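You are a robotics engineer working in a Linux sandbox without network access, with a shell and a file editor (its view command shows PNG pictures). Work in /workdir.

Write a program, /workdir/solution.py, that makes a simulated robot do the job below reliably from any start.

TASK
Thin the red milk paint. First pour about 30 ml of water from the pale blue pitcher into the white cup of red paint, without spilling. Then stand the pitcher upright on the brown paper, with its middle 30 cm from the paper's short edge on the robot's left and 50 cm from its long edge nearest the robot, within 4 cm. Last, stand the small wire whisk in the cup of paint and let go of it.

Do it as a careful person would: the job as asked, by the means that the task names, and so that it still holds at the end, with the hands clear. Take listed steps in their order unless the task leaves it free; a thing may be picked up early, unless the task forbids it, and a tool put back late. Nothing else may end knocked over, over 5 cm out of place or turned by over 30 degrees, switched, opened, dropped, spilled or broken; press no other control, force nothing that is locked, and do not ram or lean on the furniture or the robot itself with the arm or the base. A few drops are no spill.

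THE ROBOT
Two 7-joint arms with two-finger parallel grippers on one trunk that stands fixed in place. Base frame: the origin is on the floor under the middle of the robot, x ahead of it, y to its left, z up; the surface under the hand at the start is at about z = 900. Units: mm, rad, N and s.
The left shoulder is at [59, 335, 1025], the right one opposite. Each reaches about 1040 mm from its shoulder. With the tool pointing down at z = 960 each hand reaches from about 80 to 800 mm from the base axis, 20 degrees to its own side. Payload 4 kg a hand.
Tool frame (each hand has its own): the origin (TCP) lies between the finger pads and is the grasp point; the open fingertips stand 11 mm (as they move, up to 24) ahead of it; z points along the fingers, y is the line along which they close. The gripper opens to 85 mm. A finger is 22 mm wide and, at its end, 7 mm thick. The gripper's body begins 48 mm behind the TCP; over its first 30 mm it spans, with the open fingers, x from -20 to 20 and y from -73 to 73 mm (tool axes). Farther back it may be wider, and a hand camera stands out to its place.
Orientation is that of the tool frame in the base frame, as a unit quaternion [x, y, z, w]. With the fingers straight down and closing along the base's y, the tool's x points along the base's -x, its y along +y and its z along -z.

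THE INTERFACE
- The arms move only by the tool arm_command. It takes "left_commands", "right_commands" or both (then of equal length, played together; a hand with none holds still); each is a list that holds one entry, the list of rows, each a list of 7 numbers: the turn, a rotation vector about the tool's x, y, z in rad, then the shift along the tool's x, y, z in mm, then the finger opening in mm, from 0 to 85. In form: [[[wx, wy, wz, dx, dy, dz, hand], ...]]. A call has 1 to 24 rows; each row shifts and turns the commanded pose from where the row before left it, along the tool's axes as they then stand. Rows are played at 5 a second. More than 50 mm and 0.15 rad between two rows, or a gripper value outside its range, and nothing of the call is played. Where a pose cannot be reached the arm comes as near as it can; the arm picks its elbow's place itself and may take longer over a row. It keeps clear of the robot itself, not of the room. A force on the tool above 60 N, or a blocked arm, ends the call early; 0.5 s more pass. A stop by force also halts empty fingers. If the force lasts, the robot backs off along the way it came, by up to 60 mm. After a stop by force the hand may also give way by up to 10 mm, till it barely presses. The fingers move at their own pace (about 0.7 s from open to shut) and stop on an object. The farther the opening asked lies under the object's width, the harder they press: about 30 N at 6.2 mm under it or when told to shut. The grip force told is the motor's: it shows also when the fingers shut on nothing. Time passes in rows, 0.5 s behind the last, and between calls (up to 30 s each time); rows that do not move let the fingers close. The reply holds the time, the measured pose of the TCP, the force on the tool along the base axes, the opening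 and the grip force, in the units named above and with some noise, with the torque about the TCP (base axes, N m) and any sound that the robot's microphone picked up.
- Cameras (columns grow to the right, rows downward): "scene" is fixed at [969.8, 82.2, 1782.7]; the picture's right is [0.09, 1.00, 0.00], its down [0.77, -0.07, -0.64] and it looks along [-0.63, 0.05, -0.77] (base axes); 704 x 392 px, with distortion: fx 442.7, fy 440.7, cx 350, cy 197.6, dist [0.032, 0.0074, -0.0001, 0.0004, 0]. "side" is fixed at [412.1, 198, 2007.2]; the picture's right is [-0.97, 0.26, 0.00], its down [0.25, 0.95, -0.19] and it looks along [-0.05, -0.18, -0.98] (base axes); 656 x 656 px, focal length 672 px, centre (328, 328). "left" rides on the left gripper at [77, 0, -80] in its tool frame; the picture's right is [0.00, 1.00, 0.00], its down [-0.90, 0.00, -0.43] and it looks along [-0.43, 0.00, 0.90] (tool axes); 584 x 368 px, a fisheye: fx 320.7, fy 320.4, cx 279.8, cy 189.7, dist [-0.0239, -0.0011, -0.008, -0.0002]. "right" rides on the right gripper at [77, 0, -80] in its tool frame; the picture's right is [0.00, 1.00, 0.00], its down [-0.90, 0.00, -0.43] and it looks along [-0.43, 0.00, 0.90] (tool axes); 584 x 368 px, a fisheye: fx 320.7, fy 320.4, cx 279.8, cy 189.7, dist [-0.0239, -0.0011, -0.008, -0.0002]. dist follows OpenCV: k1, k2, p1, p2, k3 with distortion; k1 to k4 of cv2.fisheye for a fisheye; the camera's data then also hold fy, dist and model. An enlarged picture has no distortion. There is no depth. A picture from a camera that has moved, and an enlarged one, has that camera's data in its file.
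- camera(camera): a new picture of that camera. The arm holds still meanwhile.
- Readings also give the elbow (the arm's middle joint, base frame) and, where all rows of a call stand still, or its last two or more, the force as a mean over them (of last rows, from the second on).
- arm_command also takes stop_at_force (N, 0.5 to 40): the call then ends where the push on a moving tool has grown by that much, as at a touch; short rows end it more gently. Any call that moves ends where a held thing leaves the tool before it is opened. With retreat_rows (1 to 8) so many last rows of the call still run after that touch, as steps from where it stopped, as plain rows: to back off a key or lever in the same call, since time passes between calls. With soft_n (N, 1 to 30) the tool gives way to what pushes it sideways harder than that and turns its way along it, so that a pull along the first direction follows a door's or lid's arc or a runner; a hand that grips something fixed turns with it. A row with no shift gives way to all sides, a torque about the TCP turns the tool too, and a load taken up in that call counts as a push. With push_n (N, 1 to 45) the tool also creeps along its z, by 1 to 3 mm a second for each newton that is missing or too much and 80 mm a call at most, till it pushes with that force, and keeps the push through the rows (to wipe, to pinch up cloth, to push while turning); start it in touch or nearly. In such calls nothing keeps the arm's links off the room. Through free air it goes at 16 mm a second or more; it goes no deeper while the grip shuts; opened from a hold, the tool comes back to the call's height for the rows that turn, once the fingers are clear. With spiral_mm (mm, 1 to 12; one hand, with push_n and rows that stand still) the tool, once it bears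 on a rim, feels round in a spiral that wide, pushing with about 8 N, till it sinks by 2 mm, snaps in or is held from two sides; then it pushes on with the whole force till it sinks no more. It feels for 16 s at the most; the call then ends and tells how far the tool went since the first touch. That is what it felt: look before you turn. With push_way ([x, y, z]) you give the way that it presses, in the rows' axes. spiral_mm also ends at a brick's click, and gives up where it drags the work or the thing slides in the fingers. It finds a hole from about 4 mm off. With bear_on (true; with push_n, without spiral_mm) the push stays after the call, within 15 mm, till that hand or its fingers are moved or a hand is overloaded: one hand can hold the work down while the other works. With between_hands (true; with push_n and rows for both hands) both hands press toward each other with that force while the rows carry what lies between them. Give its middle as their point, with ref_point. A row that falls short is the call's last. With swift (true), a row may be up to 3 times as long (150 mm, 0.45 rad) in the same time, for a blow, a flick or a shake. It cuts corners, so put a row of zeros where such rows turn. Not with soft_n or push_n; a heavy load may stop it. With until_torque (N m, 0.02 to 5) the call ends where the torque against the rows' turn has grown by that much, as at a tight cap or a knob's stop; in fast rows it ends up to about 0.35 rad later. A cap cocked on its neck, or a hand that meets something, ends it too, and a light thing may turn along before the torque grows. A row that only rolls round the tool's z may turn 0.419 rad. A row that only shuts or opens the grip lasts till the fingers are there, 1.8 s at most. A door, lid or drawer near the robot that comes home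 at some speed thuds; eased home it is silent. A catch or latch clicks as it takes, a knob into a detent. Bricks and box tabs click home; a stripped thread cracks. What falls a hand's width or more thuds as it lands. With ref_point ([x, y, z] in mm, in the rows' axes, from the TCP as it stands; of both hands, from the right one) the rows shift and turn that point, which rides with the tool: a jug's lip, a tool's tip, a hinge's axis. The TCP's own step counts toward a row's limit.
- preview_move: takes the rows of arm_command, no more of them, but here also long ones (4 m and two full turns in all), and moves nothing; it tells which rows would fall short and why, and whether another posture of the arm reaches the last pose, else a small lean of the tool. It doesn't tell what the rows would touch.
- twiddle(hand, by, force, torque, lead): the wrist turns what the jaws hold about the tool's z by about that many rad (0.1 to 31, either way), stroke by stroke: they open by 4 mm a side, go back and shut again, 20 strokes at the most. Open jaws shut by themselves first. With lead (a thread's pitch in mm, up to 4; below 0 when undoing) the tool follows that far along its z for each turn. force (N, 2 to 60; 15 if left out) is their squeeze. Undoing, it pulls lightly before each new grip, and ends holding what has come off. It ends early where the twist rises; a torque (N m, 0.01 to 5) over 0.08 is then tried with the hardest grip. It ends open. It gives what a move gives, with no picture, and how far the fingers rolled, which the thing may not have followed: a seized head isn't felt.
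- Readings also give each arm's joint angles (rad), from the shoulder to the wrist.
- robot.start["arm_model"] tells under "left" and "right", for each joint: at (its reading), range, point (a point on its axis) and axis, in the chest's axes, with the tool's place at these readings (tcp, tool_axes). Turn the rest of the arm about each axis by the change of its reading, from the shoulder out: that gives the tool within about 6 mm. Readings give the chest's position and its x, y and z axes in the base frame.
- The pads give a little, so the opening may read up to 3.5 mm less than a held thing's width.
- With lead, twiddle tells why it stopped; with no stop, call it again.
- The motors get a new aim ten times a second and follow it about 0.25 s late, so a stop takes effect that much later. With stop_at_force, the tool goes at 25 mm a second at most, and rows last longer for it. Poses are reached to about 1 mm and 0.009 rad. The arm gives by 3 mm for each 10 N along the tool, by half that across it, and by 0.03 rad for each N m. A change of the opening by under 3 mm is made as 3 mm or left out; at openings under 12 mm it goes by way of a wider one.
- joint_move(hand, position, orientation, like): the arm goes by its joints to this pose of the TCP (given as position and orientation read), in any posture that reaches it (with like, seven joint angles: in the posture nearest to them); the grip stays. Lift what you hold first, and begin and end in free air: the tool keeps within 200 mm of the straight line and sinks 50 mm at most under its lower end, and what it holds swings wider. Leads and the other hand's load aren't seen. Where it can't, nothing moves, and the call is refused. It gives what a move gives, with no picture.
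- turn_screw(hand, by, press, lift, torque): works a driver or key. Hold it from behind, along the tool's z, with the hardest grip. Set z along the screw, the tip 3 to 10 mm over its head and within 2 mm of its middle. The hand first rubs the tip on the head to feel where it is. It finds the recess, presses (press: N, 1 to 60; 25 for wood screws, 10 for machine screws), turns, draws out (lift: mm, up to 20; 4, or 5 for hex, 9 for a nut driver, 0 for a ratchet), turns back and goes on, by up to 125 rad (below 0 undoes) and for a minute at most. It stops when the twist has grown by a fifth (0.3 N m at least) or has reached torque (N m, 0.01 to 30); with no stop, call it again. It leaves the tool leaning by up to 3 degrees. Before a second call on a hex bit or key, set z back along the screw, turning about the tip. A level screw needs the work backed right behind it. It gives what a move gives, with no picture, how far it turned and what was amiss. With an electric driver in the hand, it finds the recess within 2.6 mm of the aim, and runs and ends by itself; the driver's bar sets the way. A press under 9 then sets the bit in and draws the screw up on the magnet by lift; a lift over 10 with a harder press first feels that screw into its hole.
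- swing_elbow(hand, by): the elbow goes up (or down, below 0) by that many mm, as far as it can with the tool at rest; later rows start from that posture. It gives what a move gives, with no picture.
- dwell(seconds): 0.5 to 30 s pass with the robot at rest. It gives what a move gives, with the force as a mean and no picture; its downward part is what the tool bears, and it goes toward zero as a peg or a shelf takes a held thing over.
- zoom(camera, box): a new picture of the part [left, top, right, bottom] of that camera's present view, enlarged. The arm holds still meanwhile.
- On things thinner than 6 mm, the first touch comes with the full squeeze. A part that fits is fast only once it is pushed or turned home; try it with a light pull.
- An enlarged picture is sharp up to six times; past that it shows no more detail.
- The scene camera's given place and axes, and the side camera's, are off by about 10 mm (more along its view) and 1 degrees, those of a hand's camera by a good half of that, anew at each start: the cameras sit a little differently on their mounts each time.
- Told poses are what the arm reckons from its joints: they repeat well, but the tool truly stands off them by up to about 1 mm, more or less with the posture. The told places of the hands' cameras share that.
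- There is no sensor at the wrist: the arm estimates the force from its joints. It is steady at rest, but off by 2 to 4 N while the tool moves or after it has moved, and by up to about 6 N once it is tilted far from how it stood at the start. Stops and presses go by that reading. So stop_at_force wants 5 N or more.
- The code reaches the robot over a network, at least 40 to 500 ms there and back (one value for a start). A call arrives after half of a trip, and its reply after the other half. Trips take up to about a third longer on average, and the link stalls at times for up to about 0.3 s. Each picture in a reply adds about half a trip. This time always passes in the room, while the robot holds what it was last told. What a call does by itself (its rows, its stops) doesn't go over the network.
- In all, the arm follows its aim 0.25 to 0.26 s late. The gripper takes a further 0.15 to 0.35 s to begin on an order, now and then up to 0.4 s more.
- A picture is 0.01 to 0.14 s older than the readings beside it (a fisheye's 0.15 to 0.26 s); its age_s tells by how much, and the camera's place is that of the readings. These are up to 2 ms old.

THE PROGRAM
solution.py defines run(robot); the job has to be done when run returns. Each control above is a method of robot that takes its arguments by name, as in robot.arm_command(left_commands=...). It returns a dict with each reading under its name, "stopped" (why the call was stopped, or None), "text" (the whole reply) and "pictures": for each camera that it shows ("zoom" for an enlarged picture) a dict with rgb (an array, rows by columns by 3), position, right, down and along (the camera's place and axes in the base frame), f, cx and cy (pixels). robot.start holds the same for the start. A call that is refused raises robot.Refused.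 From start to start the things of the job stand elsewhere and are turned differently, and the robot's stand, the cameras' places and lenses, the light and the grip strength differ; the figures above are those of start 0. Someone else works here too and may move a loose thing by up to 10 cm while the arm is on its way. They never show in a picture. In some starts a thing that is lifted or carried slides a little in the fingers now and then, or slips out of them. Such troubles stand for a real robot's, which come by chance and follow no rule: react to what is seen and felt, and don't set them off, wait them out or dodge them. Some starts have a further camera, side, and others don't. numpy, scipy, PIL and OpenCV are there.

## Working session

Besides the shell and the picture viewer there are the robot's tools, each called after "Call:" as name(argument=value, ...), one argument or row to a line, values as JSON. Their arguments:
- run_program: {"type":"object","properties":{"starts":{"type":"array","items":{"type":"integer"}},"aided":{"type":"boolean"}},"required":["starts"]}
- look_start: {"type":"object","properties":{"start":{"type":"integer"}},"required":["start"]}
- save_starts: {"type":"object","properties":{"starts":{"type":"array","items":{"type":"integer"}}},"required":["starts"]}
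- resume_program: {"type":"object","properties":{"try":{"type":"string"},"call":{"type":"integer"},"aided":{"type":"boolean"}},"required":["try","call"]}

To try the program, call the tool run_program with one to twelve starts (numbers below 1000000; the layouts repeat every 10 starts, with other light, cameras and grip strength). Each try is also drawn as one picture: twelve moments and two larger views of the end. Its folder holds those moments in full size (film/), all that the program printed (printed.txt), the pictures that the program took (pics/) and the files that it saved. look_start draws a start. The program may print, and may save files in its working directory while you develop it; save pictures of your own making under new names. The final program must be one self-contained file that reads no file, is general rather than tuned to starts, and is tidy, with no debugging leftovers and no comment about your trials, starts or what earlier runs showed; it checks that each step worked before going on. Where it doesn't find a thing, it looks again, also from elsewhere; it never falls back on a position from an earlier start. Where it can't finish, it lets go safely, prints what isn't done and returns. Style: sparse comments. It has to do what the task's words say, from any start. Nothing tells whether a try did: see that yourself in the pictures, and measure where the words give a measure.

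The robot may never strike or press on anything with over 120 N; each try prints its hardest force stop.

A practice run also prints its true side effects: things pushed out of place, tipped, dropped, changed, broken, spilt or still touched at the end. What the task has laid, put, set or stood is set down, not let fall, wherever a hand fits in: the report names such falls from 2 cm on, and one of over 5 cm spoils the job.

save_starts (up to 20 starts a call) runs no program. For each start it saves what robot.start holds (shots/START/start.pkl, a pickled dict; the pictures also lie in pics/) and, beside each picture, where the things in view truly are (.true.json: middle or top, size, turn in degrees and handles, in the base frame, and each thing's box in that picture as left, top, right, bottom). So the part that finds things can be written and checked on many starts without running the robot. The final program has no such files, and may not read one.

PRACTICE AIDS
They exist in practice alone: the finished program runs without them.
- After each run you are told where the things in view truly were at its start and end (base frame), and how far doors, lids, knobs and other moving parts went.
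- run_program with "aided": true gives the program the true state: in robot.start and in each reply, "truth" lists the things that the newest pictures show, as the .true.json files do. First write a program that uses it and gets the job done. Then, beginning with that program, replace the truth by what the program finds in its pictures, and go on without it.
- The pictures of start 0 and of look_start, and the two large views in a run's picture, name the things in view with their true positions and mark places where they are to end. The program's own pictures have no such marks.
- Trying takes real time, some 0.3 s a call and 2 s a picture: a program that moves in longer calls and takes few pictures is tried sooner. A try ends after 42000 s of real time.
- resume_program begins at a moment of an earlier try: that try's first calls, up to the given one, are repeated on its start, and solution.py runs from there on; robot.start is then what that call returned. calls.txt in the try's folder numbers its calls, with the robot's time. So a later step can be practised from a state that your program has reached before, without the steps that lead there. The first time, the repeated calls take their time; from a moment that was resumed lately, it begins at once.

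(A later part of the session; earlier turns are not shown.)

Call:
run_program(
  starts=[20,21,22,23,24,25,26,27,28,29],
  aided=true,
)

```text
start 20: the program ran to its end; ended at 45 s after 15 calls; force stops 0; side effects: none; picture: runs/013_start20/film.png
truly, at the start (base frame, mm): pale blue pitcher middle [627.0, 249.0, 978.0], turned 99.0 degrees; paint cup middle [358.0, -216.0, 938.0], turned -148.0 degrees; papered table top top [540.0, -350.0, 900.0], turned -90.0 degrees; mini whisk middle [316.0, -49.0, 912.0], turned -6.0 degrees; bottle cap middle [326.0, 273.0, 1030.0], turned -28.0 degrees; bonding agent bottle middle [326.0, 273.0, 967.0], turned -28.0 degrees; used measuring scoop middle [356.0, 181.0, 918.0], turned -90.0 degrees; two-inch paint brush middle [405.0, 7.0, 907.0], turned 4.0 degrees; kraft paper sheet middle [534.0, -366.0, 900.0], its own corners [[172.0, 361.0, 900.0], [165.0, -1089.0, 900.0], [887.0, -1094.0, 900.0], [888.0, 385.0, 900.0]], 100% lying open; half-painted board middle [504.0, -474.0, 910.0], turned -21.0 degrees
truly, at the end (base frame, mm): pale blue pitcher middle [627.0, 249.0, 978.0], turned 99.0 degrees; paint cup middle [358.0, -216.0, 938.0], turned -148.0 degrees; papered table top top [540.0, -350.0, 900.0], turned -90.0 degrees; mini whisk middle [316.0, -49.0, 912.0], turned -6.0 degrees; bottle cap middle [326.0, 273.0, 1030.0], turned -28.0 degrees; bonding agent bottle middle [326.0, 273.0, 967.0], turned -28.0 degrees; two-inch paint brush middle [405.0, 7.0, 907.0], turned 4.0 degrees; white mixing cup middle [280.0, 545.0, 938.0], turned -90.0 degrees; used measuring scoop middle [356.0, 181.0, 918.0], turned -90.0 degrees; kitchen scale tare button middle [238.0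, 679.0, 919.0], slid to -0.0 (shut 0.0, open 2.0); powder spoon middle [475.0, 650.0, 909.0], turned -87.0 degrees; kraft paper sheet middle [534.0, -366.0, 900.0], its own corners [[172.0, 361.0, 900.0], [165.0, -1089.0, 900.0], [887.0, -1094.0, 900.0], [888.0, 385.0, 900.0]], 100% lying open; yellow mixing cup middle [580.0, 550.0, 938.0], turned -90.0 degrees
truly, parts that move: kitchen scale tare button slides from 0 (shut) to 2 (open) mm: -0 at the start, -0 to -0 on the way, -0 at the end

start 21: the program ran to its end; ended at 41 s after 15 calls; force stops 0; side effects: none; picture: runs/013_start21/film.png
truly, at the start (base frame, mm): pale blue pitcher middle [510.0, 370.0, 978.0], turned 89.0 degrees; paint cup middle [502.0, -71.0, 938.0], turned -75.0 degrees; papered table top top [540.0, -300.0, 900.0], turned -90.0 degrees; mini whisk middle [316.0, 1.0, 912.0], turned -6.0 degrees; bottle cap middle [326.0, 323.0, 1030.0], turned -28.0 degrees; bonding agent bottle middle [326.0, 323.0, 967.0], turned -28.0 degrees; used measuring scoop middle [356.0, 231.0, 918.0], turned -90.0 degrees; two-inch paint brush middle [405.0, 57.0, 907.0], turned 4.0 degrees; kraft paper sheet middle [534.0, -316.0, 900.0], its own corners [[172.0, 411.0, 900.0], [165.0, -1039.0, 900.0], [887.0, -1044.0, 900.0], [888.0, 435.0, 900.0]], 100% lying open; half-painted board middle [504.0, -424.0, 910.0], turned -21.0 degrees
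truly, at the end (base frame, mm): pale blue pitcher middle [510.0, 370.0, 978.0], turned 89.0 degrees; paint cup middle [502.0, -71.0, 938.0], turned -75.0 degrees; papered table top top [540.0, -300.0, 900.0], turned -90.0 degrees; mini whisk middle [316.0, 1.0, 912.0], turned -6.0 degrees; bottle cap middle [326.0, 323.0, 1030.0], turned -28.0 degrees; bonding agent bottle middle [326.0, 323.0, 967.0], turned -28.0 degrees; two-inch paint brush middle [405.0, 57.0, 907.0], turned 4.0 degrees; white mixing cup middle [280.0, 595.0, 938.0], turned -90.0 degrees; used measuring scoop middle [356.0, 231.0, 918.0], turned -90.0 degrees; kraft paper sheet middle [534.0, -316.0, 900.0], its own corners [[172.0, 411.0, 900.0], [165.0, -1039.0, 900.0], [887.0, -1044.0, 900.0], [888.0, 435.0, 900.0]], 100% lying open

start 22: the program ran to its end; ended at 40 s after 15 calls; force stops 0; side effects: none; picture: runs/013_start22/film.png
truly, at the start (base frame, mm): pale blue pitcher middle [535.0, 141.0, 978.0], turned -105.0 degrees; paint cup middle [521.0, -184.0, 938.0], turned 108.0 degrees; papered table top top [540.0, -400.0, 900.0], turned -90.0 degrees; mini whisk middle [316.0, -99.0, 912.0], turned -6.0 degrees; bottle cap middle [326.0, 223.0, 1030.0], turned -28.0 degrees; bonding agent bottle middle [326.0, 223.0, 967.0], turned -28.0 degrees; used measuring scoop middle [356.0, 131.0, 918.0], turned -90.0 degrees; two-inch paint brush middle [405.0, -43.0, 907.0], turned 4.0 degrees; kraft paper sheet middle [534.0, -416.0, 900.0], its own corners [[172.0, 311.0, 900.0], [165.0, -1139.0, 900.0], [887.0, -1144.0, 900.0], [888.0, 335.0, 900.0]], 100% lying open
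truly, at the end (base frame, mm): pale blue pitcher middle [535.0, 141.0, 978.0], turned -105.0 degrees; paint cup middle [521.0, -184.0, 938.0], turned 108.0 degrees; papered table top top [540.0, -400.0, 900.0], turned -90.0 degrees; mini whisk middle [316.0, -99.0, 912.0], turned -6.0 degrees; bottle cap middle [326.0, 223.0, 1030.0], turned -28.0 degrees; two-inch paint brush middle [405.0, -43.0, 907.0], turned 4.0 degrees; white mixing cup middle [280.0, 495.0, 938.0], turned -90.0 degrees; bonding agent bottle middle [326.0, 223.0, 967.0], turned -28.0 degrees; used measuring scoop middle [356.0, 131.0, 918.0], turned -90.0 degrees; kitchen scale tare button middle [238.0, 629.0, 919.0], slid to -0.0 (shut 0.0, open 2.0); powder spoon middle [475.0, 600.0, 909.0], turned -87.0 degrees; yellow mixing cup middle [580.0, 500.0, 938.0], turned -90.0 degrees; kitchen scale middle [320.0, 690.0, 909.0], turned -86.0 degrees
truly, parts that move: kitchen scale tare button slides from 0 (shut) to 2 (open) mm: -0 at the start, -0 to -0 on the way, -0 at the end

start 23: the program ran to its end; ended at 32 s after 15 calls; force stops 0; side effects: none; picture: runs/013_start23/film.png
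truly, at the start (base frame, mm): pale blue pitcher middle [673.0, 237.0, 978.0], turned -136.0 degrees; paint cup middle [195.0, -198.0, 938.0], turned 92.0 degrees; papered table top top [540.0, -400.0, 900.0], turned -90.0 degrees; mini whisk middle [316.0, -99.0, 912.0], turned -6.0 degrees; white mixing cup middle [280.0, 495.0, 938.0], turned -90.0 degrees; two-inch paint brush middle [405.0, -43.0, 907.0], turned 4.0 degrees; kitchen scale tare button middle [238.0, 629.0, 919.0], slid to -0.0 (shut 0.0, open 2.0); powder spoon middle [475.0, 600.0, 909.0], turned -87.0 degrees; kitchen scale middle [320.0, 690.0, 909.0], turned -86.0 degrees; bottle cap middle [326.0, 223.0, 1030.0], turned -28.0 degrees; yellow mixing cup middle [580.0, 500.0, 938.0], turned -90.0 degrees; mixer switch middle [424.0, 822.0, 933.0], slid to 0.0 (shut 0.0, open 12.0); bonding agent bottle middle [326.0, 223.0, 967.0], turned -28.0 degrees; used measuring scoop middle [356.0, 131.0, 918.0], turned -90.0 degrees; powder tub middle [590.0, 710.0, 943.0], turned -55.0 degrees; kraft paper sheet middle [534.0, -416.0, 900.0], its own corners [[172.0, 311.0, 900.0], [165.0, -1139.0, 900.0], [887.0, -1144.0, 900.0], [888.0, 335.0, 900.0]], 100% lying open
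truly, at the end (base frame, mm): pale blue pitcher middle [673.0, 237.0, 978.0], turned -136.0 degrees; paint cup middle [195.0, -198.0, 938.0], turned 92.0 degrees; papered table top top [540.0, -400.0, 900.0], turned -90.0 degrees; mini whisk middle [316.0, -99.0, 912.0], turned -6.0 degrees; bottle cap middle [326.0, 223.0, 1030.0], turned -28.0 degrees; two-inch paint brush middle [405.0, -43.0, 907.0], turned 4.0 degrees; white mixing cup middle [280.0, 495.0, 938.0], turned -90.0 degrees; bonding agent bottle middle [326.0, 223.0, 967.0], turned -28.0 degrees; used measuring scoop middle [356.0, 131.0, 918.0], turned -90.0 degrees; kitchen scale tare button middle [238.0, 629.0, 919.0], slid to -0.0 (shut 0.0, open 2.0); powder spoon middle [475.0, 600.0, 909.0], turned -87.0 degrees; yellow mixing cup middle [580.0, 500.0, 938.0], turned -90.0 degrees; kitchen scale middle [320.0, 690.0, 909.0], turned -86.0 degrees
truly, parts that move: kitchen scale tare button slides from 0 (shut) to 2 (open) mm: -0 at the start, -0 to -0 on the way, -0 at the end; mixer switch slides from 0 (shut) to 12 (open) mm: 0 at the start, 0 to 0 on the way, 0 at the end

start 24: the program ran to its end; ended at 32 s after 15 calls; force stops 0; side effects: none; picture: runs/013_start24/film.png
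truly, at the start (base frame, mm): pale blue pitcher middle [568.0, 288.0, 978.0], turned 160.0 degrees; paint cup middle [498.0, -144.0, 938.0], turned 154.0 degrees; papered table top top [540.0, -300.0, 900.0], turned -90.0 degrees; mini whisk middle [316.0, 1.0, 912.0], turned -6.0 degrees; white mixing cup middle [280.0, 595.0, 938.0], turned -90.0 degrees; bottle cap middle [326.0, 323.0, 1030.0], turned -28.0 degrees; kitchen scale tare button middle [238.0, 729.0, 919.0], slid to -0.0 (shut 0.0, open 2.0); powder spoon middle [475.0, 700.0, 909.0], turned -87.0 degrees; two-inch paint brush middle [405.0, 57.0, 907.0], turned 4.0 degrees; kitchen scale middle [320.0, 790.0, 909.0], turned -86.0 degrees; bonding agent bottle middle [326.0, 323.0, 967.0], turned -28.0 degrees; yellow mixing cup middle [580.0, 600.0, 938.0], turned -90.0 degrees; kraft paper sheet middle [534.0, -316.0, 900.0], its own corners [[172.0, 411.0, 900.0], [165.0, -1039.0, 900.0], [887.0, -1044.0, 900.0], [888.0, 435.0, 900.0]], 100% lying open; half-painted board middle [504.0, -425.0, 910.0], turned -21.0 degrees; used measuring scoop middle [356.0, 231.0, 918.0], turned -90.0 degrees; mixer switch middle [424.0, 922.0, 933.0], slid to 0.0 (shut 0.0, open 12.0)
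truly, at the end (base frame, mm): pale blue pitcher middle [568.0, 288.0, 978.0], turned 160.0 degrees; paint cup middle [498.0, -144.0, 938.0], turned 154.0 degrees; papered table top top [540.0, -300.0, 900.0], turned -90.0 degrees; mini whisk middle [316.0, 1.0, 912.0], turned -6.0 degrees; bottle cap middle [326.0, 323.0, 1030.0], turned -28.0 degrees; bonding agent bottle middle [326.0, 323.0, 967.0], turned -28.0 degrees; two-inch paint brush middle [405.0, 57.0, 907.0], turned 4.0 degrees; used measuring scoop middle [356.0, 231.0, 918.0], turned -90.0 degrees; white mixing cup middle [280.0, 595.0, 938.0], turned -90.0 degrees; kraft paper sheet middle [534.0, -316.0, 900.0], its own corners [[172.0, 411.0, 900.0], [165.0, -1039.0, 900.0], [887.0, -1044.0, 900.0], [888.0, 435.0, 900.0]], 100% lying open
truly, parts that move: kitchen scale tare button slides from 0 (shut) to 2 (open) mm: -0 at the start, -0 to -0 on the way, -0 at the end; mixer switch slides from 0 (shut) to 12 (open) mm: 0 at the start, 0 to 0 on the way, 0 at the end

start 25: the program ran to its end; ended at 34 s after 15 calls; force stops 0; side effects: none; picture: runs/013_start25/film.png
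truly, at the start (base frame, mm): pale blue pitcher middle [552.0, 197.0, 978.0], turned 75.0 degrees; paint cup middle [357.0, -229.0, 938.0], turned -89.0 degrees; papered table top top [540.0, -350.0, 900.0], turned -90.0 degrees; mini whisk middle [316.0, -49.0, 912.0], turned -6.0 degrees; white mixing cup middle [280.0, 545.0, 938.0], turned -90.0 degrees; bottle cap middle [326.0, 273.0, 1030.0], turned -28.0 degrees; kitchen scale tare button middle [238.0, 679.0, 919.0], slid to -0.0 (shut 0.0, open 2.0); powder spoon middle [475.0, 650.0, 909.0], turned -87.0 degrees; kitchen scale middle [320.0, 740.0, 909.0], turned -86.0 degrees; two-inch paint brush middle [405.0, 7.0, 907.0], turned 4.0 degrees; yellow mixing cup middle [580.0, 550.0, 938.0], turned -90.0 degrees; bonding agent bottle middle [326.0, 273.0, 967.0], turned -28.0 degrees; kraft paper sheet middle [534.0, -366.0, 900.0], its own corners [[172.0, 361.0, 900.0], [165.0, -1089.0, 900.0], [887.0, -1094.0, 900.0], [888.0, 385.0, 900.0]], 100% lying open; powder tub middle [590.0, 760.0, 943.0], turned -55.0 degrees; mixer switch middle [424.0, 872.0, 933.0], slid to 0.0 (shut 0.0, open 12.0); cordless paint mixer middle [423.0, 872.0, 915.0], turned -90.0 degrees
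truly, at the end (base frame, mm): pale blue pitcher middle [552.0, 197.0, 978.0], turned 75.0 degrees; paint cup middle [357.0, -229.0, 938.0], turned -89.0 degrees; papered table top top [540.0, -350.0, 900.0], turned -90.0 degrees; mini whisk middle [316.0, -49.0, 912.0], turned -6.0 degrees; bottle cap middle [326.0, 273.0, 1030.0], turned -28.0 degrees; bonding agent bottle middle [326.0, 273.0, 967.0], turned -28.0 degrees; two-inch paint brush middle [405.0, 7.0, 907.0], turned 4.0 degrees; white mixing cup middle [280.0, 545.0, 938.0], turned -90.0 degrees; used measuring scoop middle [356.0, 181.0, 918.0], turned -90.0 degrees; kitchen scale tare button middle [238.0, 679.0, 919.0], slid to -0.0 (shut 0.0, open 2.0); powder spoon middle [475.0, 650.0, 909.0], turned -87.0 degrees; kraft paper sheet middle [534.0, -366.0, 900.0], its own corners [[172.0, 361.0, 900.0], [165.0, -1089.0, 900.0], [887.0, -1094.0, 900.0], [888.0, 385.0, 900.0]], 100% lying open; yellow mixing cup middle [580.0, 550.0, 938.0], turned -90.0 degrees
truly, parts that move: kitchen scale tare button slides from 0 (shut) to 2 (open) mm: -0 at the start, -0 to -0 on the way, -0 at the end; mixer switch slides from 0 (shut) to 12 (open) mm: 0 at the start, 0 to 0 on the way, 0 at the end

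start 26: the program ran to its end; ended at 36 s after 15 calls; force stops 0; side effects: none; picture: runs/013_start26/film.png
truly, at the start (base frame, mm): pale blue pitcher middle [621.0, 328.0, 978.0], turned 39.0 degrees; paint cup middle [225.0, -186.0, 938.0], turned -66.0 degrees; papered table top top [540.0, -350.0, 900.0], turned -90.0 degrees; mini whisk middle [316.0, -49.0, 912.0], turned -6.0 degrees; white mixing cup middle [280.0, 545.0, 938.0], turned -90.0 degrees; kitchen scale tare button middle [238.0, 679.0, 919.0], slid to -0.0 (shut 0.0, open 2.0); kitchen scale middle [320.0, 740.0, 909.0], turned -86.0 degrees; powder spoon middle [475.0, 650.0, 909.0], turned -87.0 degrees; bottle cap middle [326.0, 273.0, 1030.0], turned -28.0 degrees; two-inch paint brush middle [405.0, 7.0, 907.0], turned 4.0 degrees; yellow mixing cup middle [580.0, 550.0, 938.0], turned -90.0 degrees; bonding agent bottle middle [326.0, 273.0, 967.0], turned -28.0 degrees; mixer switch middle [424.0, 872.0, 933.0], slid to 0.0 (shut 0.0, open 12.0); powder tub middle [590.0, 760.0, 943.0], turned -55.0 degrees; cordless paint mixer middle [423.0, 872.0, 915.0], turned -90.0 degrees; kraft paper sheet middle [534.0, -366.0, 900.0], its own corners [[172.0, 361.0, 900.0], [165.0, -1089.0, 900.0], [887.0, -1094.0, 900.0], [888.0, 385.0, 900.0]], 100% lying open
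truly, at the end (base frame, mm): pale blue pitcher middle [621.0, 328.0, 978.0], turned 39.0 degrees; paint cup middle [225.0, -186.0, 938.0], turned -66.0 degrees; papered table top top [540.0, -350.0, 900.0], turned -90.0 degrees; mini whisk middle [316.0, -49.0, 912.0], turned -6.0 degrees; bottle cap middle [326.0, 273.0, 1030.0], turned -28.0 degrees; bonding agent bottle middle [326.0, 273.0, 967.0], turned -28.0 degrees; two-inch paint brush middle [405.0, 7.0, 907.0], turned 4.0 degrees; white mixing cup middle [280.0, 545.0, 938.0], turned -90.0 degrees; used measuring scoop middle [356.0, 181.0, 918.0], turned -90.0 degrees; kitchen scale tare button middle [238.0, 679.0, 919.0], slid to -0.0 (shut 0.0, open 2.0); powder spoon middle [475.0, 650.0, 909.0], turned -87.0 degrees; kraft paper sheet middle [534.0, -366.0, 900.0], its own corners [[172.0, 361.0, 900.0], [165.0, -1089.0, 900.0], [887.0, -1094.0, 900.0], [888.0, 385.0, 900.0]], 100% lying open; yellow mixing cup middle [580.0, 550.0, 938.0], turned -90.0 degrees
truly, parts that move: kitchen scale tare button slides from 0 (shut) to 2 (open) mm: -0 at the start, -0 to -0 on the way, -0 at the end; mixer switch slides from 0 (shut) to 12 (open) mm: 0 at the start, 0 to 0 on the way, 0 at the end

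start 27: the program ran to its end; ended at 34 s after 15 calls; force stops 0; side effects: none; picture: runs/013_start27/film.png
truly, at the start (base frame, mm): pale blue pitcher middle [745.0, 215.0, 978.0], turned -170.0 degrees; paint cup middle [247.0, -120.0, 938.0], turned 138.0 degrees; papered table top top [590.0, -300.0, 900.0], turned -90.0 degrees; mini whisk middle [366.0, 1.0, 912.0], turned -6.0 degrees; white mixing cup middle [330.0, 595.0, 938.0], turned -90.0 degrees; bottle cap middle [376.0, 323.0, 1030.0], turned -28.0 degrees; kitchen scale tare button middle [288.0, 729.0, 919.0], slid to -0.0 (shut 0.0, open 2.0); two-inch paint brush middle [455.0, 57.0, 907.0], turned 4.0 degrees; bonding agent bottle middle [376.0, 323.0, 967.0], turned -28.0 degrees; kitchen scale middle [370.0, 790.0, 909.0], turned -86.0 degrees; powder spoon middle [525.0, 700.0, 909.0], turned -87.0 degrees; kraft paper sheet middle [584.0, -316.0, 900.0], its own corners [[222.0, 411.0, 900.0], [215.0, -1039.0, 900.0], [937.0, -1044.0, 900.0], [938.0, 435.0, 900.0]], 100% lying open; yellow mixing cup middle [630.0, 600.0, 938.0], turned -90.0 degrees; used measuring scoop middle [406.0, 231.0, 918.0], turned -90.0 degrees
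truly, at the end (base frame, mm): pale blue pitcher middle [745.0, 215.0, 978.0], turned -170.0 degrees; paint cup middle [247.0, -120.0, 938.0], turned 138.0 degrees; papered table top top [590.0, -300.0, 900.0], turned -90.0 degrees; mini whisk middle [366.0, 1.0, 912.0], turned -6.0 degrees; bottle cap middle [376.0, 323.0, 1030.0], turned -28.0 degrees; bonding agent bottle middle [376.0, 323.0, 967.0], turned -28.0 degrees; two-inch paint brush middle [455.0, 57.0, 907.0], turned 4.0 degrees; white mixing cup middle [330.0, 595.0, 938.0], turned -90.0 degrees; used measuring scoop middle [406.0, 231.0, 918.0], turned -90.0 degrees; kraft paper sheet middle [584.0, -316.0, 900.0], its own corners [[222.0, 411.0, 900.0], [215.0, -1039.0, 900.0], [937.0, -1044.0, 900.0], [938.0, 435.0, 900.0]], 100% lying open
truly, parts that move: kitchen scale tare button slides from 0 (shut) to 2 (open) mm: -0 at the start, -0 to -0 on the way, -0 at the end

start 28: the program ran to its end; ended at 34 s after 15 calls; force stops 0; side effects: none; picture: runs/013_start28/film.png
truly, at the start (base frame, mm): pale blue pitcher middle [647.0, 269.0, 978.0], turned -70.0 degrees; paint cup middle [291.0, -153.0, 938.0], turned 99.0 degrees; papered table top top [540.0, -300.0, 900.0], turned -90.0 degrees; mini whisk middle [316.0, 1.0, 912.0], turned -6.0 degrees; white mixing cup middle [280.0, 595.0, 938.0], turned -90.0 degrees; bottle cap middle [326.0, 323.0, 1030.0], turned -28.0 degrees; kitchen scale tare button middle [238.0, 729.0, 919.0], slid to -0.0 (shut 0.0, open 2.0); two-inch paint brush middle [405.0, 57.0, 907.0], turned 4.0 degrees; powder spoon middle [475.0, 700.0, 909.0], turned -87.0 degrees; bonding agent bottle middle [326.0, 323.0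, 967.0], turned -28.0 degrees; kitchen scale middle [320.0, 790.0, 909.0], turned -86.0 degrees; yellow mixing cup middle [580.0, 600.0, 938.0], turned -90.0 degrees; kraft paper sheet middle [534.0, -316.0, 900.0], its own corners [[172.0, 411.0, 900.0], [165.0, -1039.0, 900.0], [887.0, -1044.0, 900.0], [888.0, 435.0, 900.0]], 100% lying open; used measuring scoop middle [356.0, 231.0, 918.0], turned -90.0 degrees; mixer switch middle [424.0, 922.0, 933.0], slid to 0.0 (shut 0.0, open 12.0); half-painted board middle [504.0, -424.0, 910.0], turned -21.0 degrees
truly, at the end (base frame, mm): pale blue pitcher middle [647.0, 269.0, 978.0], turned -70.0 degrees; paint cup middle [291.0, -153.0, 938.0], turned 99.0 degrees; papered table top top [540.0, -300.0, 900.0], turned -90.0 degrees; mini whisk middle [316.0, 1.0, 912.0], turned -6.0 degrees; bottle cap middle [326.0, 323.0, 1030.0], turned -28.0 degrees; bonding agent bottle middle [326.0, 323.0, 967.0], turned -28.0 degrees; two-inch paint brush middle [405.0, 57.0, 907.0], turned 4.0 degrees; white mixing cup middle [280.0, 595.0, 938.0], turned -90.0 degrees; used measuring scoop middle [356.0, 231.0, 918.0], turned -90.0 degrees; kraft paper sheet middle [534.0, -316.0, 900.0], its own corners [[172.0, 411.0, 900.0], [165.0, -1039.0, 900.0], [887.0, -1044.0, 900.0], [888.0, 435.0, 900.0]], 100% lying open
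truly, parts that move: kitchen scale tare button slides from 0 (shut) to 2 (open) mm: -0 at the start, -0 to -0 on the way, -0 at the end; mixer switch slides from 0 (shut) to 12 (open) mm: 0 at the start, 0 to 0 on the way, 0 at the end

start 29: the program ran to its end; ended at 33 s after 15 calls; force stops 0; side effects: none; picture: runs/013_start29/film.png
truly, at the start (base frame, mm): pale blue pitcher middle [562.0, 248.0, 978.0], turned -61.0 degrees; paint cup middle [524.0, -175.0, 938.0], turned -102.0 degrees; papered table top top [540.0, -400.0, 900.0], turned -90.0 degrees; mini whisk middle [316.0, -99.0, 912.0], turned -6.0 degrees; white mixing cup middle [280.0, 495.0, 938.0], turned -90.0 degrees; kitchen scale tare button middle [238.0, 629.0, 919.0], slid to -0.0 (shut 0.0, open 2.0); kitchen scale middle [320.0, 690.0, 909.0], turned -86.0 degrees; powder spoon middle [475.0, 600.0, 909.0], turned -87.0 degrees; two-inch paint brush middle [405.0, -43.0, 907.0], turned 4.0 degrees; yellow mixing cup middle [580.0, 500.0, 938.0], turned -90.0 degrees; bottle cap middle [326.0, 223.0, 1030.0], turned -28.0 degrees; mixer switch middle [424.0, 822.0, 933.0], slid to 0.0 (shut 0.0, open 12.0); cordless paint mixer middle [423.0, 822.0, 915.0], turned -90.0 degrees; powder tub middle [590.0, 710.0, 943.0], turned -55.0 degrees; bonding agent bottle middle [326.0, 223.0, 967.0], turned -28.0 degrees; used measuring scoop middle [356.0, 131.0, 918.0], turned -90.0 degrees
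truly, at the end (base frame, mm): pale blue pitcher middle [562.0, 248.0, 978.0], turned -61.0 degrees; paint cup middle [524.0, -175.0, 938.0], turned -102.0 degrees; papered table top top [540.0, -400.0, 900.0], turned -90.0 degrees; mini whisk middle [316.0, -99.0, 912.0], turned -6.0 degrees; bottle cap middle [326.0, 223.0, 1030.0], turned -28.0 degrees; two-inch paint brush middle [405.0, -43.0, 907.0], turned 4.0 degrees; white mixing cup middle [280.0, 495.0, 938.0], turned -90.0 degrees; bonding agent bottle middle [326.0, 223.0, 967.0], turned -28.0 degrees; used measuring scoop middle [356.0, 131.0, 918.0], turned -90.0 degrees; kitchen scale tare button middle [238.0, 629.0, 919.0], slid to -0.0 (shut 0.0, open 2.0); powder spoon middle [475.0, 600.0, 909.0], turned -87.0 degrees; yellow mixing cup middle [580.0, 500.0, 938.0], turned -90.0 degrees; kitchen scale middle [320.0, 690.0, 909.0], turned -86.0 degrees
truly, parts that move: kitchen scale tare button slides from 0 (shut) to 2 (open) mm: -0 at the start, -0 to -0 on the way, -0 at the end; mixer switch slides from 0 (shut) to 12 (open) mm: 0 at the start, 0 to 0 on the way, 0 at the end
```

```bash
cd /workdir && ls . src dev runs && cat src/a_base.py
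```

```text
.:
__pycache__
dev
pics
runs
shots
solution.py
src
start0

dev:
e1.py
e2.py
e3.py
e4.py
e5.py
e6.py
e7.py
e8.py
kin.py
lib0.py
m.png
mk.sh
mock.py
mont.py
quiet.py
sc_a.png
sc_b.png
summ.py
survey.pkl
t1.py
t2.py
t3.py
t4.py

runs:
002_start5
003_start0
004_start0
005_start0
006_start5
007_start5
008_start5
009_start5
010_start8
011_start8
012_start4
012_start8
013_start20
013_start21
013_start22
013_start23
013_start24
013_start25
013_start26
013_start27
013_start28
013_start29

src:
a_base.py
b_view.py
"""Thin the red paint: pour 30 ml from the pitcher, stand the pitcher on the paper, stand the whisk in the cup."""
import cv2
import numpy as np
from scipy import ndimage, optimize

UP = np.array([0.0, 0.0, 1.0])
TABLE = 900.0
HANDS = ("left", "right")
rad = np.radians


class Trouble(Exception):
    """A step could not be done."""


# ---------------------------------------------------------------- geometry (poses are 4 x 4, also stacked)

def unit(v):
    v = np.asarray(v, float)
    return v / (np.linalg.norm(v, axis=-1, keepdims=True) + 1e-12)


def norm(v):
    return np.linalg.norm(v, axis=-1)


def wrap(angle):
    return (angle + np.pi) % (2 * np.pi) - np.pi


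def heading(angle):
    angle = np.asarray(angle, float)
    return np.stack([np.cos(angle), np.sin(angle), 0 * angle], -1)


def skew(v):
    x, y, z = np.moveaxis(v, -1, 0)
    o = 0 * x
    return np.stack([o, -z, y, z, o, -x, -y, x, o], -1).reshape(v.shape[:-1] + (3, 3))


def rotation(w):
    w = np.asarray(w, float)
    angle, k = norm(w)[..., None, None], skew(unit(w))
    return np.eye(3) + np.sin(angle) * k + (1 - np.cos(angle)) * k @ k


def rotvec(R):
    v = np.stack([R[..., 2, 1] - R[..., 1, 2], R[..., 0, 2] - R[..., 2, 0], R[..., 1, 0] - R[..., 0, 1]], -1)
    return unit(v) * np.arctan2(norm(v), np.trace(R, axis1=-2, axis2=-1) - 1)[..., None]


def about(axis, angle):
    return rotation(np.multiply.outer(angle, np.eye(3)["xyz".index(axis)]))


def pose(p=(0, 0, 0), R=np.eye(3)):
    p = np.asarray(p, float)
    T = np.zeros(np.broadcast_shapes(p.shape[:-1], R.shape[:-2]) + (4, 4))
    T[..., :3, :3], T[..., :3, 3], T[..., 3, 3] = R, p, 1
    return T


def place_of(T):
    return T[..., :3, 3]


def axes_of(T):
    return T[..., :3, :3]


def shifted(T, by):
    return pose(place_of(T) + by, axes_of(T))


def carry(T, points):
    return points @ np.swapaxes(axes_of(T), -1, -2) + place_of(T)[..., None, :]


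inv = np.linalg.inv


def turn_between(A, B):
    return rotvec(np.swapaxes(axes_of(A), -1, -2) @ axes_of(B))


def blend(A, B, steps):
    """Poses after A up to B, along a new first axis."""
    t = np.arange(1, steps + 1) / steps
    A, B = np.broadcast_arrays(A, B)
    return pose(place_of(A) + np.multiply.outer(t, place_of(B) - place_of(A)),
                axes_of(A) @ rotation(np.multiply.outer(t, turn_between(A, B))))


def quaternion(R):
    m = R + R.T - np.trace(R) * np.eye(3)
    v = np.array([R[2, 1] - R[1, 2], R[0, 2] - R[2, 0], R[1, 0] - R[0, 1]])
    return np.linalg.eigh(np.block([[m, v[:, None]], [v, np.trace(R)]]))[1][:, -1]


def from_quaternion(q):
    q = unit(q)
    k = skew(q[:3])
    return np.eye(3) + 2 * q[3] * k + 2 * k @ k


# ---------------------------------------------------------------- the arms

HAND_BALLS = np.array([[0, 42, 3, 14], [0, -42, 3, 14], [0, 52, -45, 24], [0, -52, -45, 24], [0, 0, -85, 42],
                       [0, 0, -140, 45], [77, 0, -90, 32], [58, 0, -175, 36]], float)
LINK_BALLS = [(1, 3, t, 50) for t in np.linspace(0, 1, 7)] + [(3, 5, t, 47) for t in np.linspace(0.2, 1, 5)] \
    + [(5, 6, t, 46) for t in (0.35, 0.7)]
BALL_RADII = np.r_[[b[3] for b in LINK_BALLS], HAND_BALLS[:, 3]]
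TRUNK_RADIUS = 45
CAMERA = pose([77, 0, -80], np.array([[0, 1, 0], unit([-0.9025, 0, -0.4308]), unit([-0.4308, 0, 0.9025])]).T)


class Arm:
    """Kinematics of one arm, for many postures at once."""

    def __init__(self, start, name):
        model = start["arm_model"][name]
        chest = pose(start["chest position"], np.array(start["chest axes"]).T)
        self.at = np.array(model["at"])
        self.low, self.high = np.array(model["range"]).T
        self.points = carry(chest, np.array(model["point"]))
        self.axes = unit(np.array(model["axis"]) @ axes_of(chest).T)
        self.cross = skew(self.axes)
        self.tool = chest @ pose(model["tcp"], from_quaternion(quaternion(np.array(model["tool_axes"]).T)))
        self.shoulder = self.points[1]
        self.rng = np.random.default_rng(0)

    def forward(self, q):
        d = (q - self.at)[..., None, None]
        turns = np.eye(3) + np.sin(d) * self.cross + (1 - np.cos(d)) * (self.cross @ self.cross)
        R, t = np.tile(np.eye(3), (len(q), 1, 1)), np.zeros((len(q), 3))
        points, axes = np.empty((2, len(q), 7, 3))
        for i in range(7):
            points[:, i], axes[:, i] = R @ self.points[i] + t, R @ self.axes[i]
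            R = R @ turns[:, i]
            t = points[:, i] - R @ self.points[i]
        return pose(t, R) @ self.tool, points, axes

    def solve(self, goal, q, rounds, margin=0.0):
        """Least joint change from q to each goal; also tells which goals were reached."""
        for i in range(rounds + 1):
            T, points, axes = self.forward(q)
            miss = np.c_[(place_of(goal) - place_of(T)) / 300, rotvec(axes_of(goal) @ np.swapaxes(axes_of(T), 1, 2))]
            if i == rounds:
                return q, norm(miss) < 0.008
            miss *= np.minimum(1, 0.5 / (norm(miss) + 1e-9))[:, None]
            J = np.concatenate([np.cross(axes, place_of(T)[:, None] - points) / 300, axes], 2)
            push = (J @ miss[..., None])[..., 0]
            J[((q <= self.low + margin) & (push < 0)) | ((q >= self.high - margin) & (push > 0))] = 0
            step = J @ np.linalg.solve(np.swapaxes(J, 1, 2) @ J + 0.001 * np.eye(6), miss[..., None])
            q = np.clip(q + step[..., 0], self.low + margin, self.high - margin)

    def postures(self, goals, near, tries):
        """Different postures that reach the goals, with the index of each one's goal."""
        index = np.repeat(np.arange(len(goals)), tries)
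        q = self.rng.uniform([-1.6, -0.3, -1.3, 0.5, -2.8, -1.9, -2.9], [2.2, 1.2, 1.3, 2, 2.8, 1.9, 2.9], (len(index), 7))
        q[::tries] = near
        q, reached = self.solve(goals[index], q, 25, 0.07)
        return q[reached], index[reached]

    def slack(self, q):
        return np.minimum(q - self.low, self.high - q).min(-1)

    def balls(self, q):
        T, points, _ = self.forward(q)
        links = np.stack([points[:, a] * (1 - t) + points[:, b] * t for a, b, t, _ in LINK_BALLS], 1)
        return np.concatenate([links, carry(T, HAND_BALLS[:, :3])], 1)

    def own_gap(self, balls):
        """Clearance from the trunk, from the arm's own foot and from its upper arm."""
        trunk = norm(balls[..., :2]) - BALL_RADII - TRUNK_RADIUS
        outer, radii = balls[:, 11:], BALL_RADII[11:]
        foot = np.linspace(self.shoulder - 200 * UP, self.shoulder, 4)
        inner = np.concatenate([np.broadcast_to(foot, (len(balls), 4, 3)), balls[:, 1:4]], 1)
        return np.minimum(trunk.min(1), (norm(outer[:, :, None] - inner[:, None]).min(2) - radii - 50).min(1))


def gap_between(balls, radii, others, other_radii):
    return (norm(balls[..., :, None, :] - others[..., None, :, :]) - radii[:, None] - other_radii).min((-1, -2))


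# ---------------------------------------------------------------- the link to the robot

class Body:
    def __init__(self, robot):
        self.robot = robot
        self.now = dict(robot.start)
        self.arms = {hand: Arm(robot.start, hand) for hand in HANDS}
        self.asked = {hand: min(85.0, self.now[hand + "_opening"]) for hand in HANDS}
        self.mount_error = {hand: np.zeros(6) for hand in HANDS}

    def call(self, name, **arguments):
        reply = getattr(self.robot, name)(**arguments)
        self.now.update(reply)
        return reply

    def tool(self, hand):
        return pose(self.now[hand + "_position"], from_quaternion(self.now[hand + "_orientation"]))

    def joints(self, hand):
        return np.array(self.now[hand + "_joint angles"])

    def balls(self, hand):
        return self.arms[hand].balls(self.joints(hand)[None])[0]

    def opening(self, hand):
        return self.now[hand + "_opening"]

    def force(self, hand):
        return np.array(self.now[hand + "_contact_force"])

    def wait(self, seconds):
        return self.call("dwell", seconds=seconds)

    def rows(self, hand, start, path):
        steps = inv(np.concatenate([start[None], path[:-1]])) @ path
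        return np.c_[rotvec(axes_of(steps)), place_of(steps), np.full(len(path), self.asked[hand])].tolist()

    def follow(self, hand, waypoints, step=35.0, turn=0.1, ease=False, **options):
        """Runs the tool through the waypoints; tells why it stopped early, or None."""
        path = paced(np.concatenate([self.tool(hand)[None], np.reshape(waypoints, (-1, 4, 4))]), step, turn, ease)
        for first in range(0, len(path), 24):
            part = path[first:first + 24]
            reply = self.call("arm_command", **{hand + "_commands": [self.rows(hand, self.tool(hand), part)]}, **options)
            if reply["stopped"]:
                return reply["stopped"]
            miss = inv(part[-1]) @ self.tool(hand)
            if norm(place_of(miss)) > 10 or norm(rotvec(axes_of(miss))) > 0.04:
                return "out of reach"
        return None

    def set_fingers(self, hand, opening):
        self.asked[hand] = float(opening)
        self.call("arm_command", **{hand + "_commands": [[[0, 0, 0, 0, 0, 0, float(opening)]] * 2]})

    def jump(self, hand, q):
        """Goes to a posture by the joints; tells whether it got there."""
        goal = self.arms[hand].forward(q[None])[0][0]
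        try:
            reply = self.call("joint_move", hand=hand, position=place_of(goal).tolist(),
                              orientation=quaternion(axes_of(goal)).tolist(), like=q.tolist())
        except self.robot.Refused:
            return False
        return not reply["stopped"] and norm(place_of(self.tool(hand)) - place_of(goal)) < 10

    def look(self, camera):
        return self.view(camera, self.call("camera", camera=camera)["pictures"][camera])

    def zoom(self, camera, box):
        return self.view(camera, self.call("zoom", camera=camera, box=[int(v) for v in box])["pictures"]["zoom"])

    def view(self, camera, picture):
        if camera not in HANDS:
            return View(picture, camera)
        return View(picture, camera, self.mount_error[camera], self.tool(camera), self.opening(camera))


def paced(waypoints, step, turn, ease):
    """Rows of even length along the waypoints, shorter at each call's ends if eased."""
    A, B = waypoints[:-1], waypoints[1:]
    turns = turn_between(A, B)
    lengths = np.maximum(norm(place_of(B) - place_of(A)) / step, norm(turns) / turn) + 1e-9
    marks = np.r_[0, np.cumsum(lengths)]
    count = int(np.ceil(marks[-1]))
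    while True:
        k = np.arange(count)
        to_end = np.minimum(np.minimum(k % 24, 23 - k % 24), count - 1 - k)
        weights = np.minimum(1, (to_end + 1) / 4) if ease else np.ones(count)
        if weights.sum() >= marks[-1]:
            break
        count += 1
    at = np.cumsum(weights) / weights.sum() * marks[-1]
    i = np.clip(np.searchsorted(marks, at) - 1, 0, len(A) - 1)
    t = ((at - marks[i]) / lengths[i])[:, None]
    return pose(place_of(A)[i] * (1 - t) + place_of(B)[i] * t, axes_of(A)[i] @ rotation(turns[i] * t))


def other(hand):
    return HANDS[1 - HANDS.index(hand)]
```

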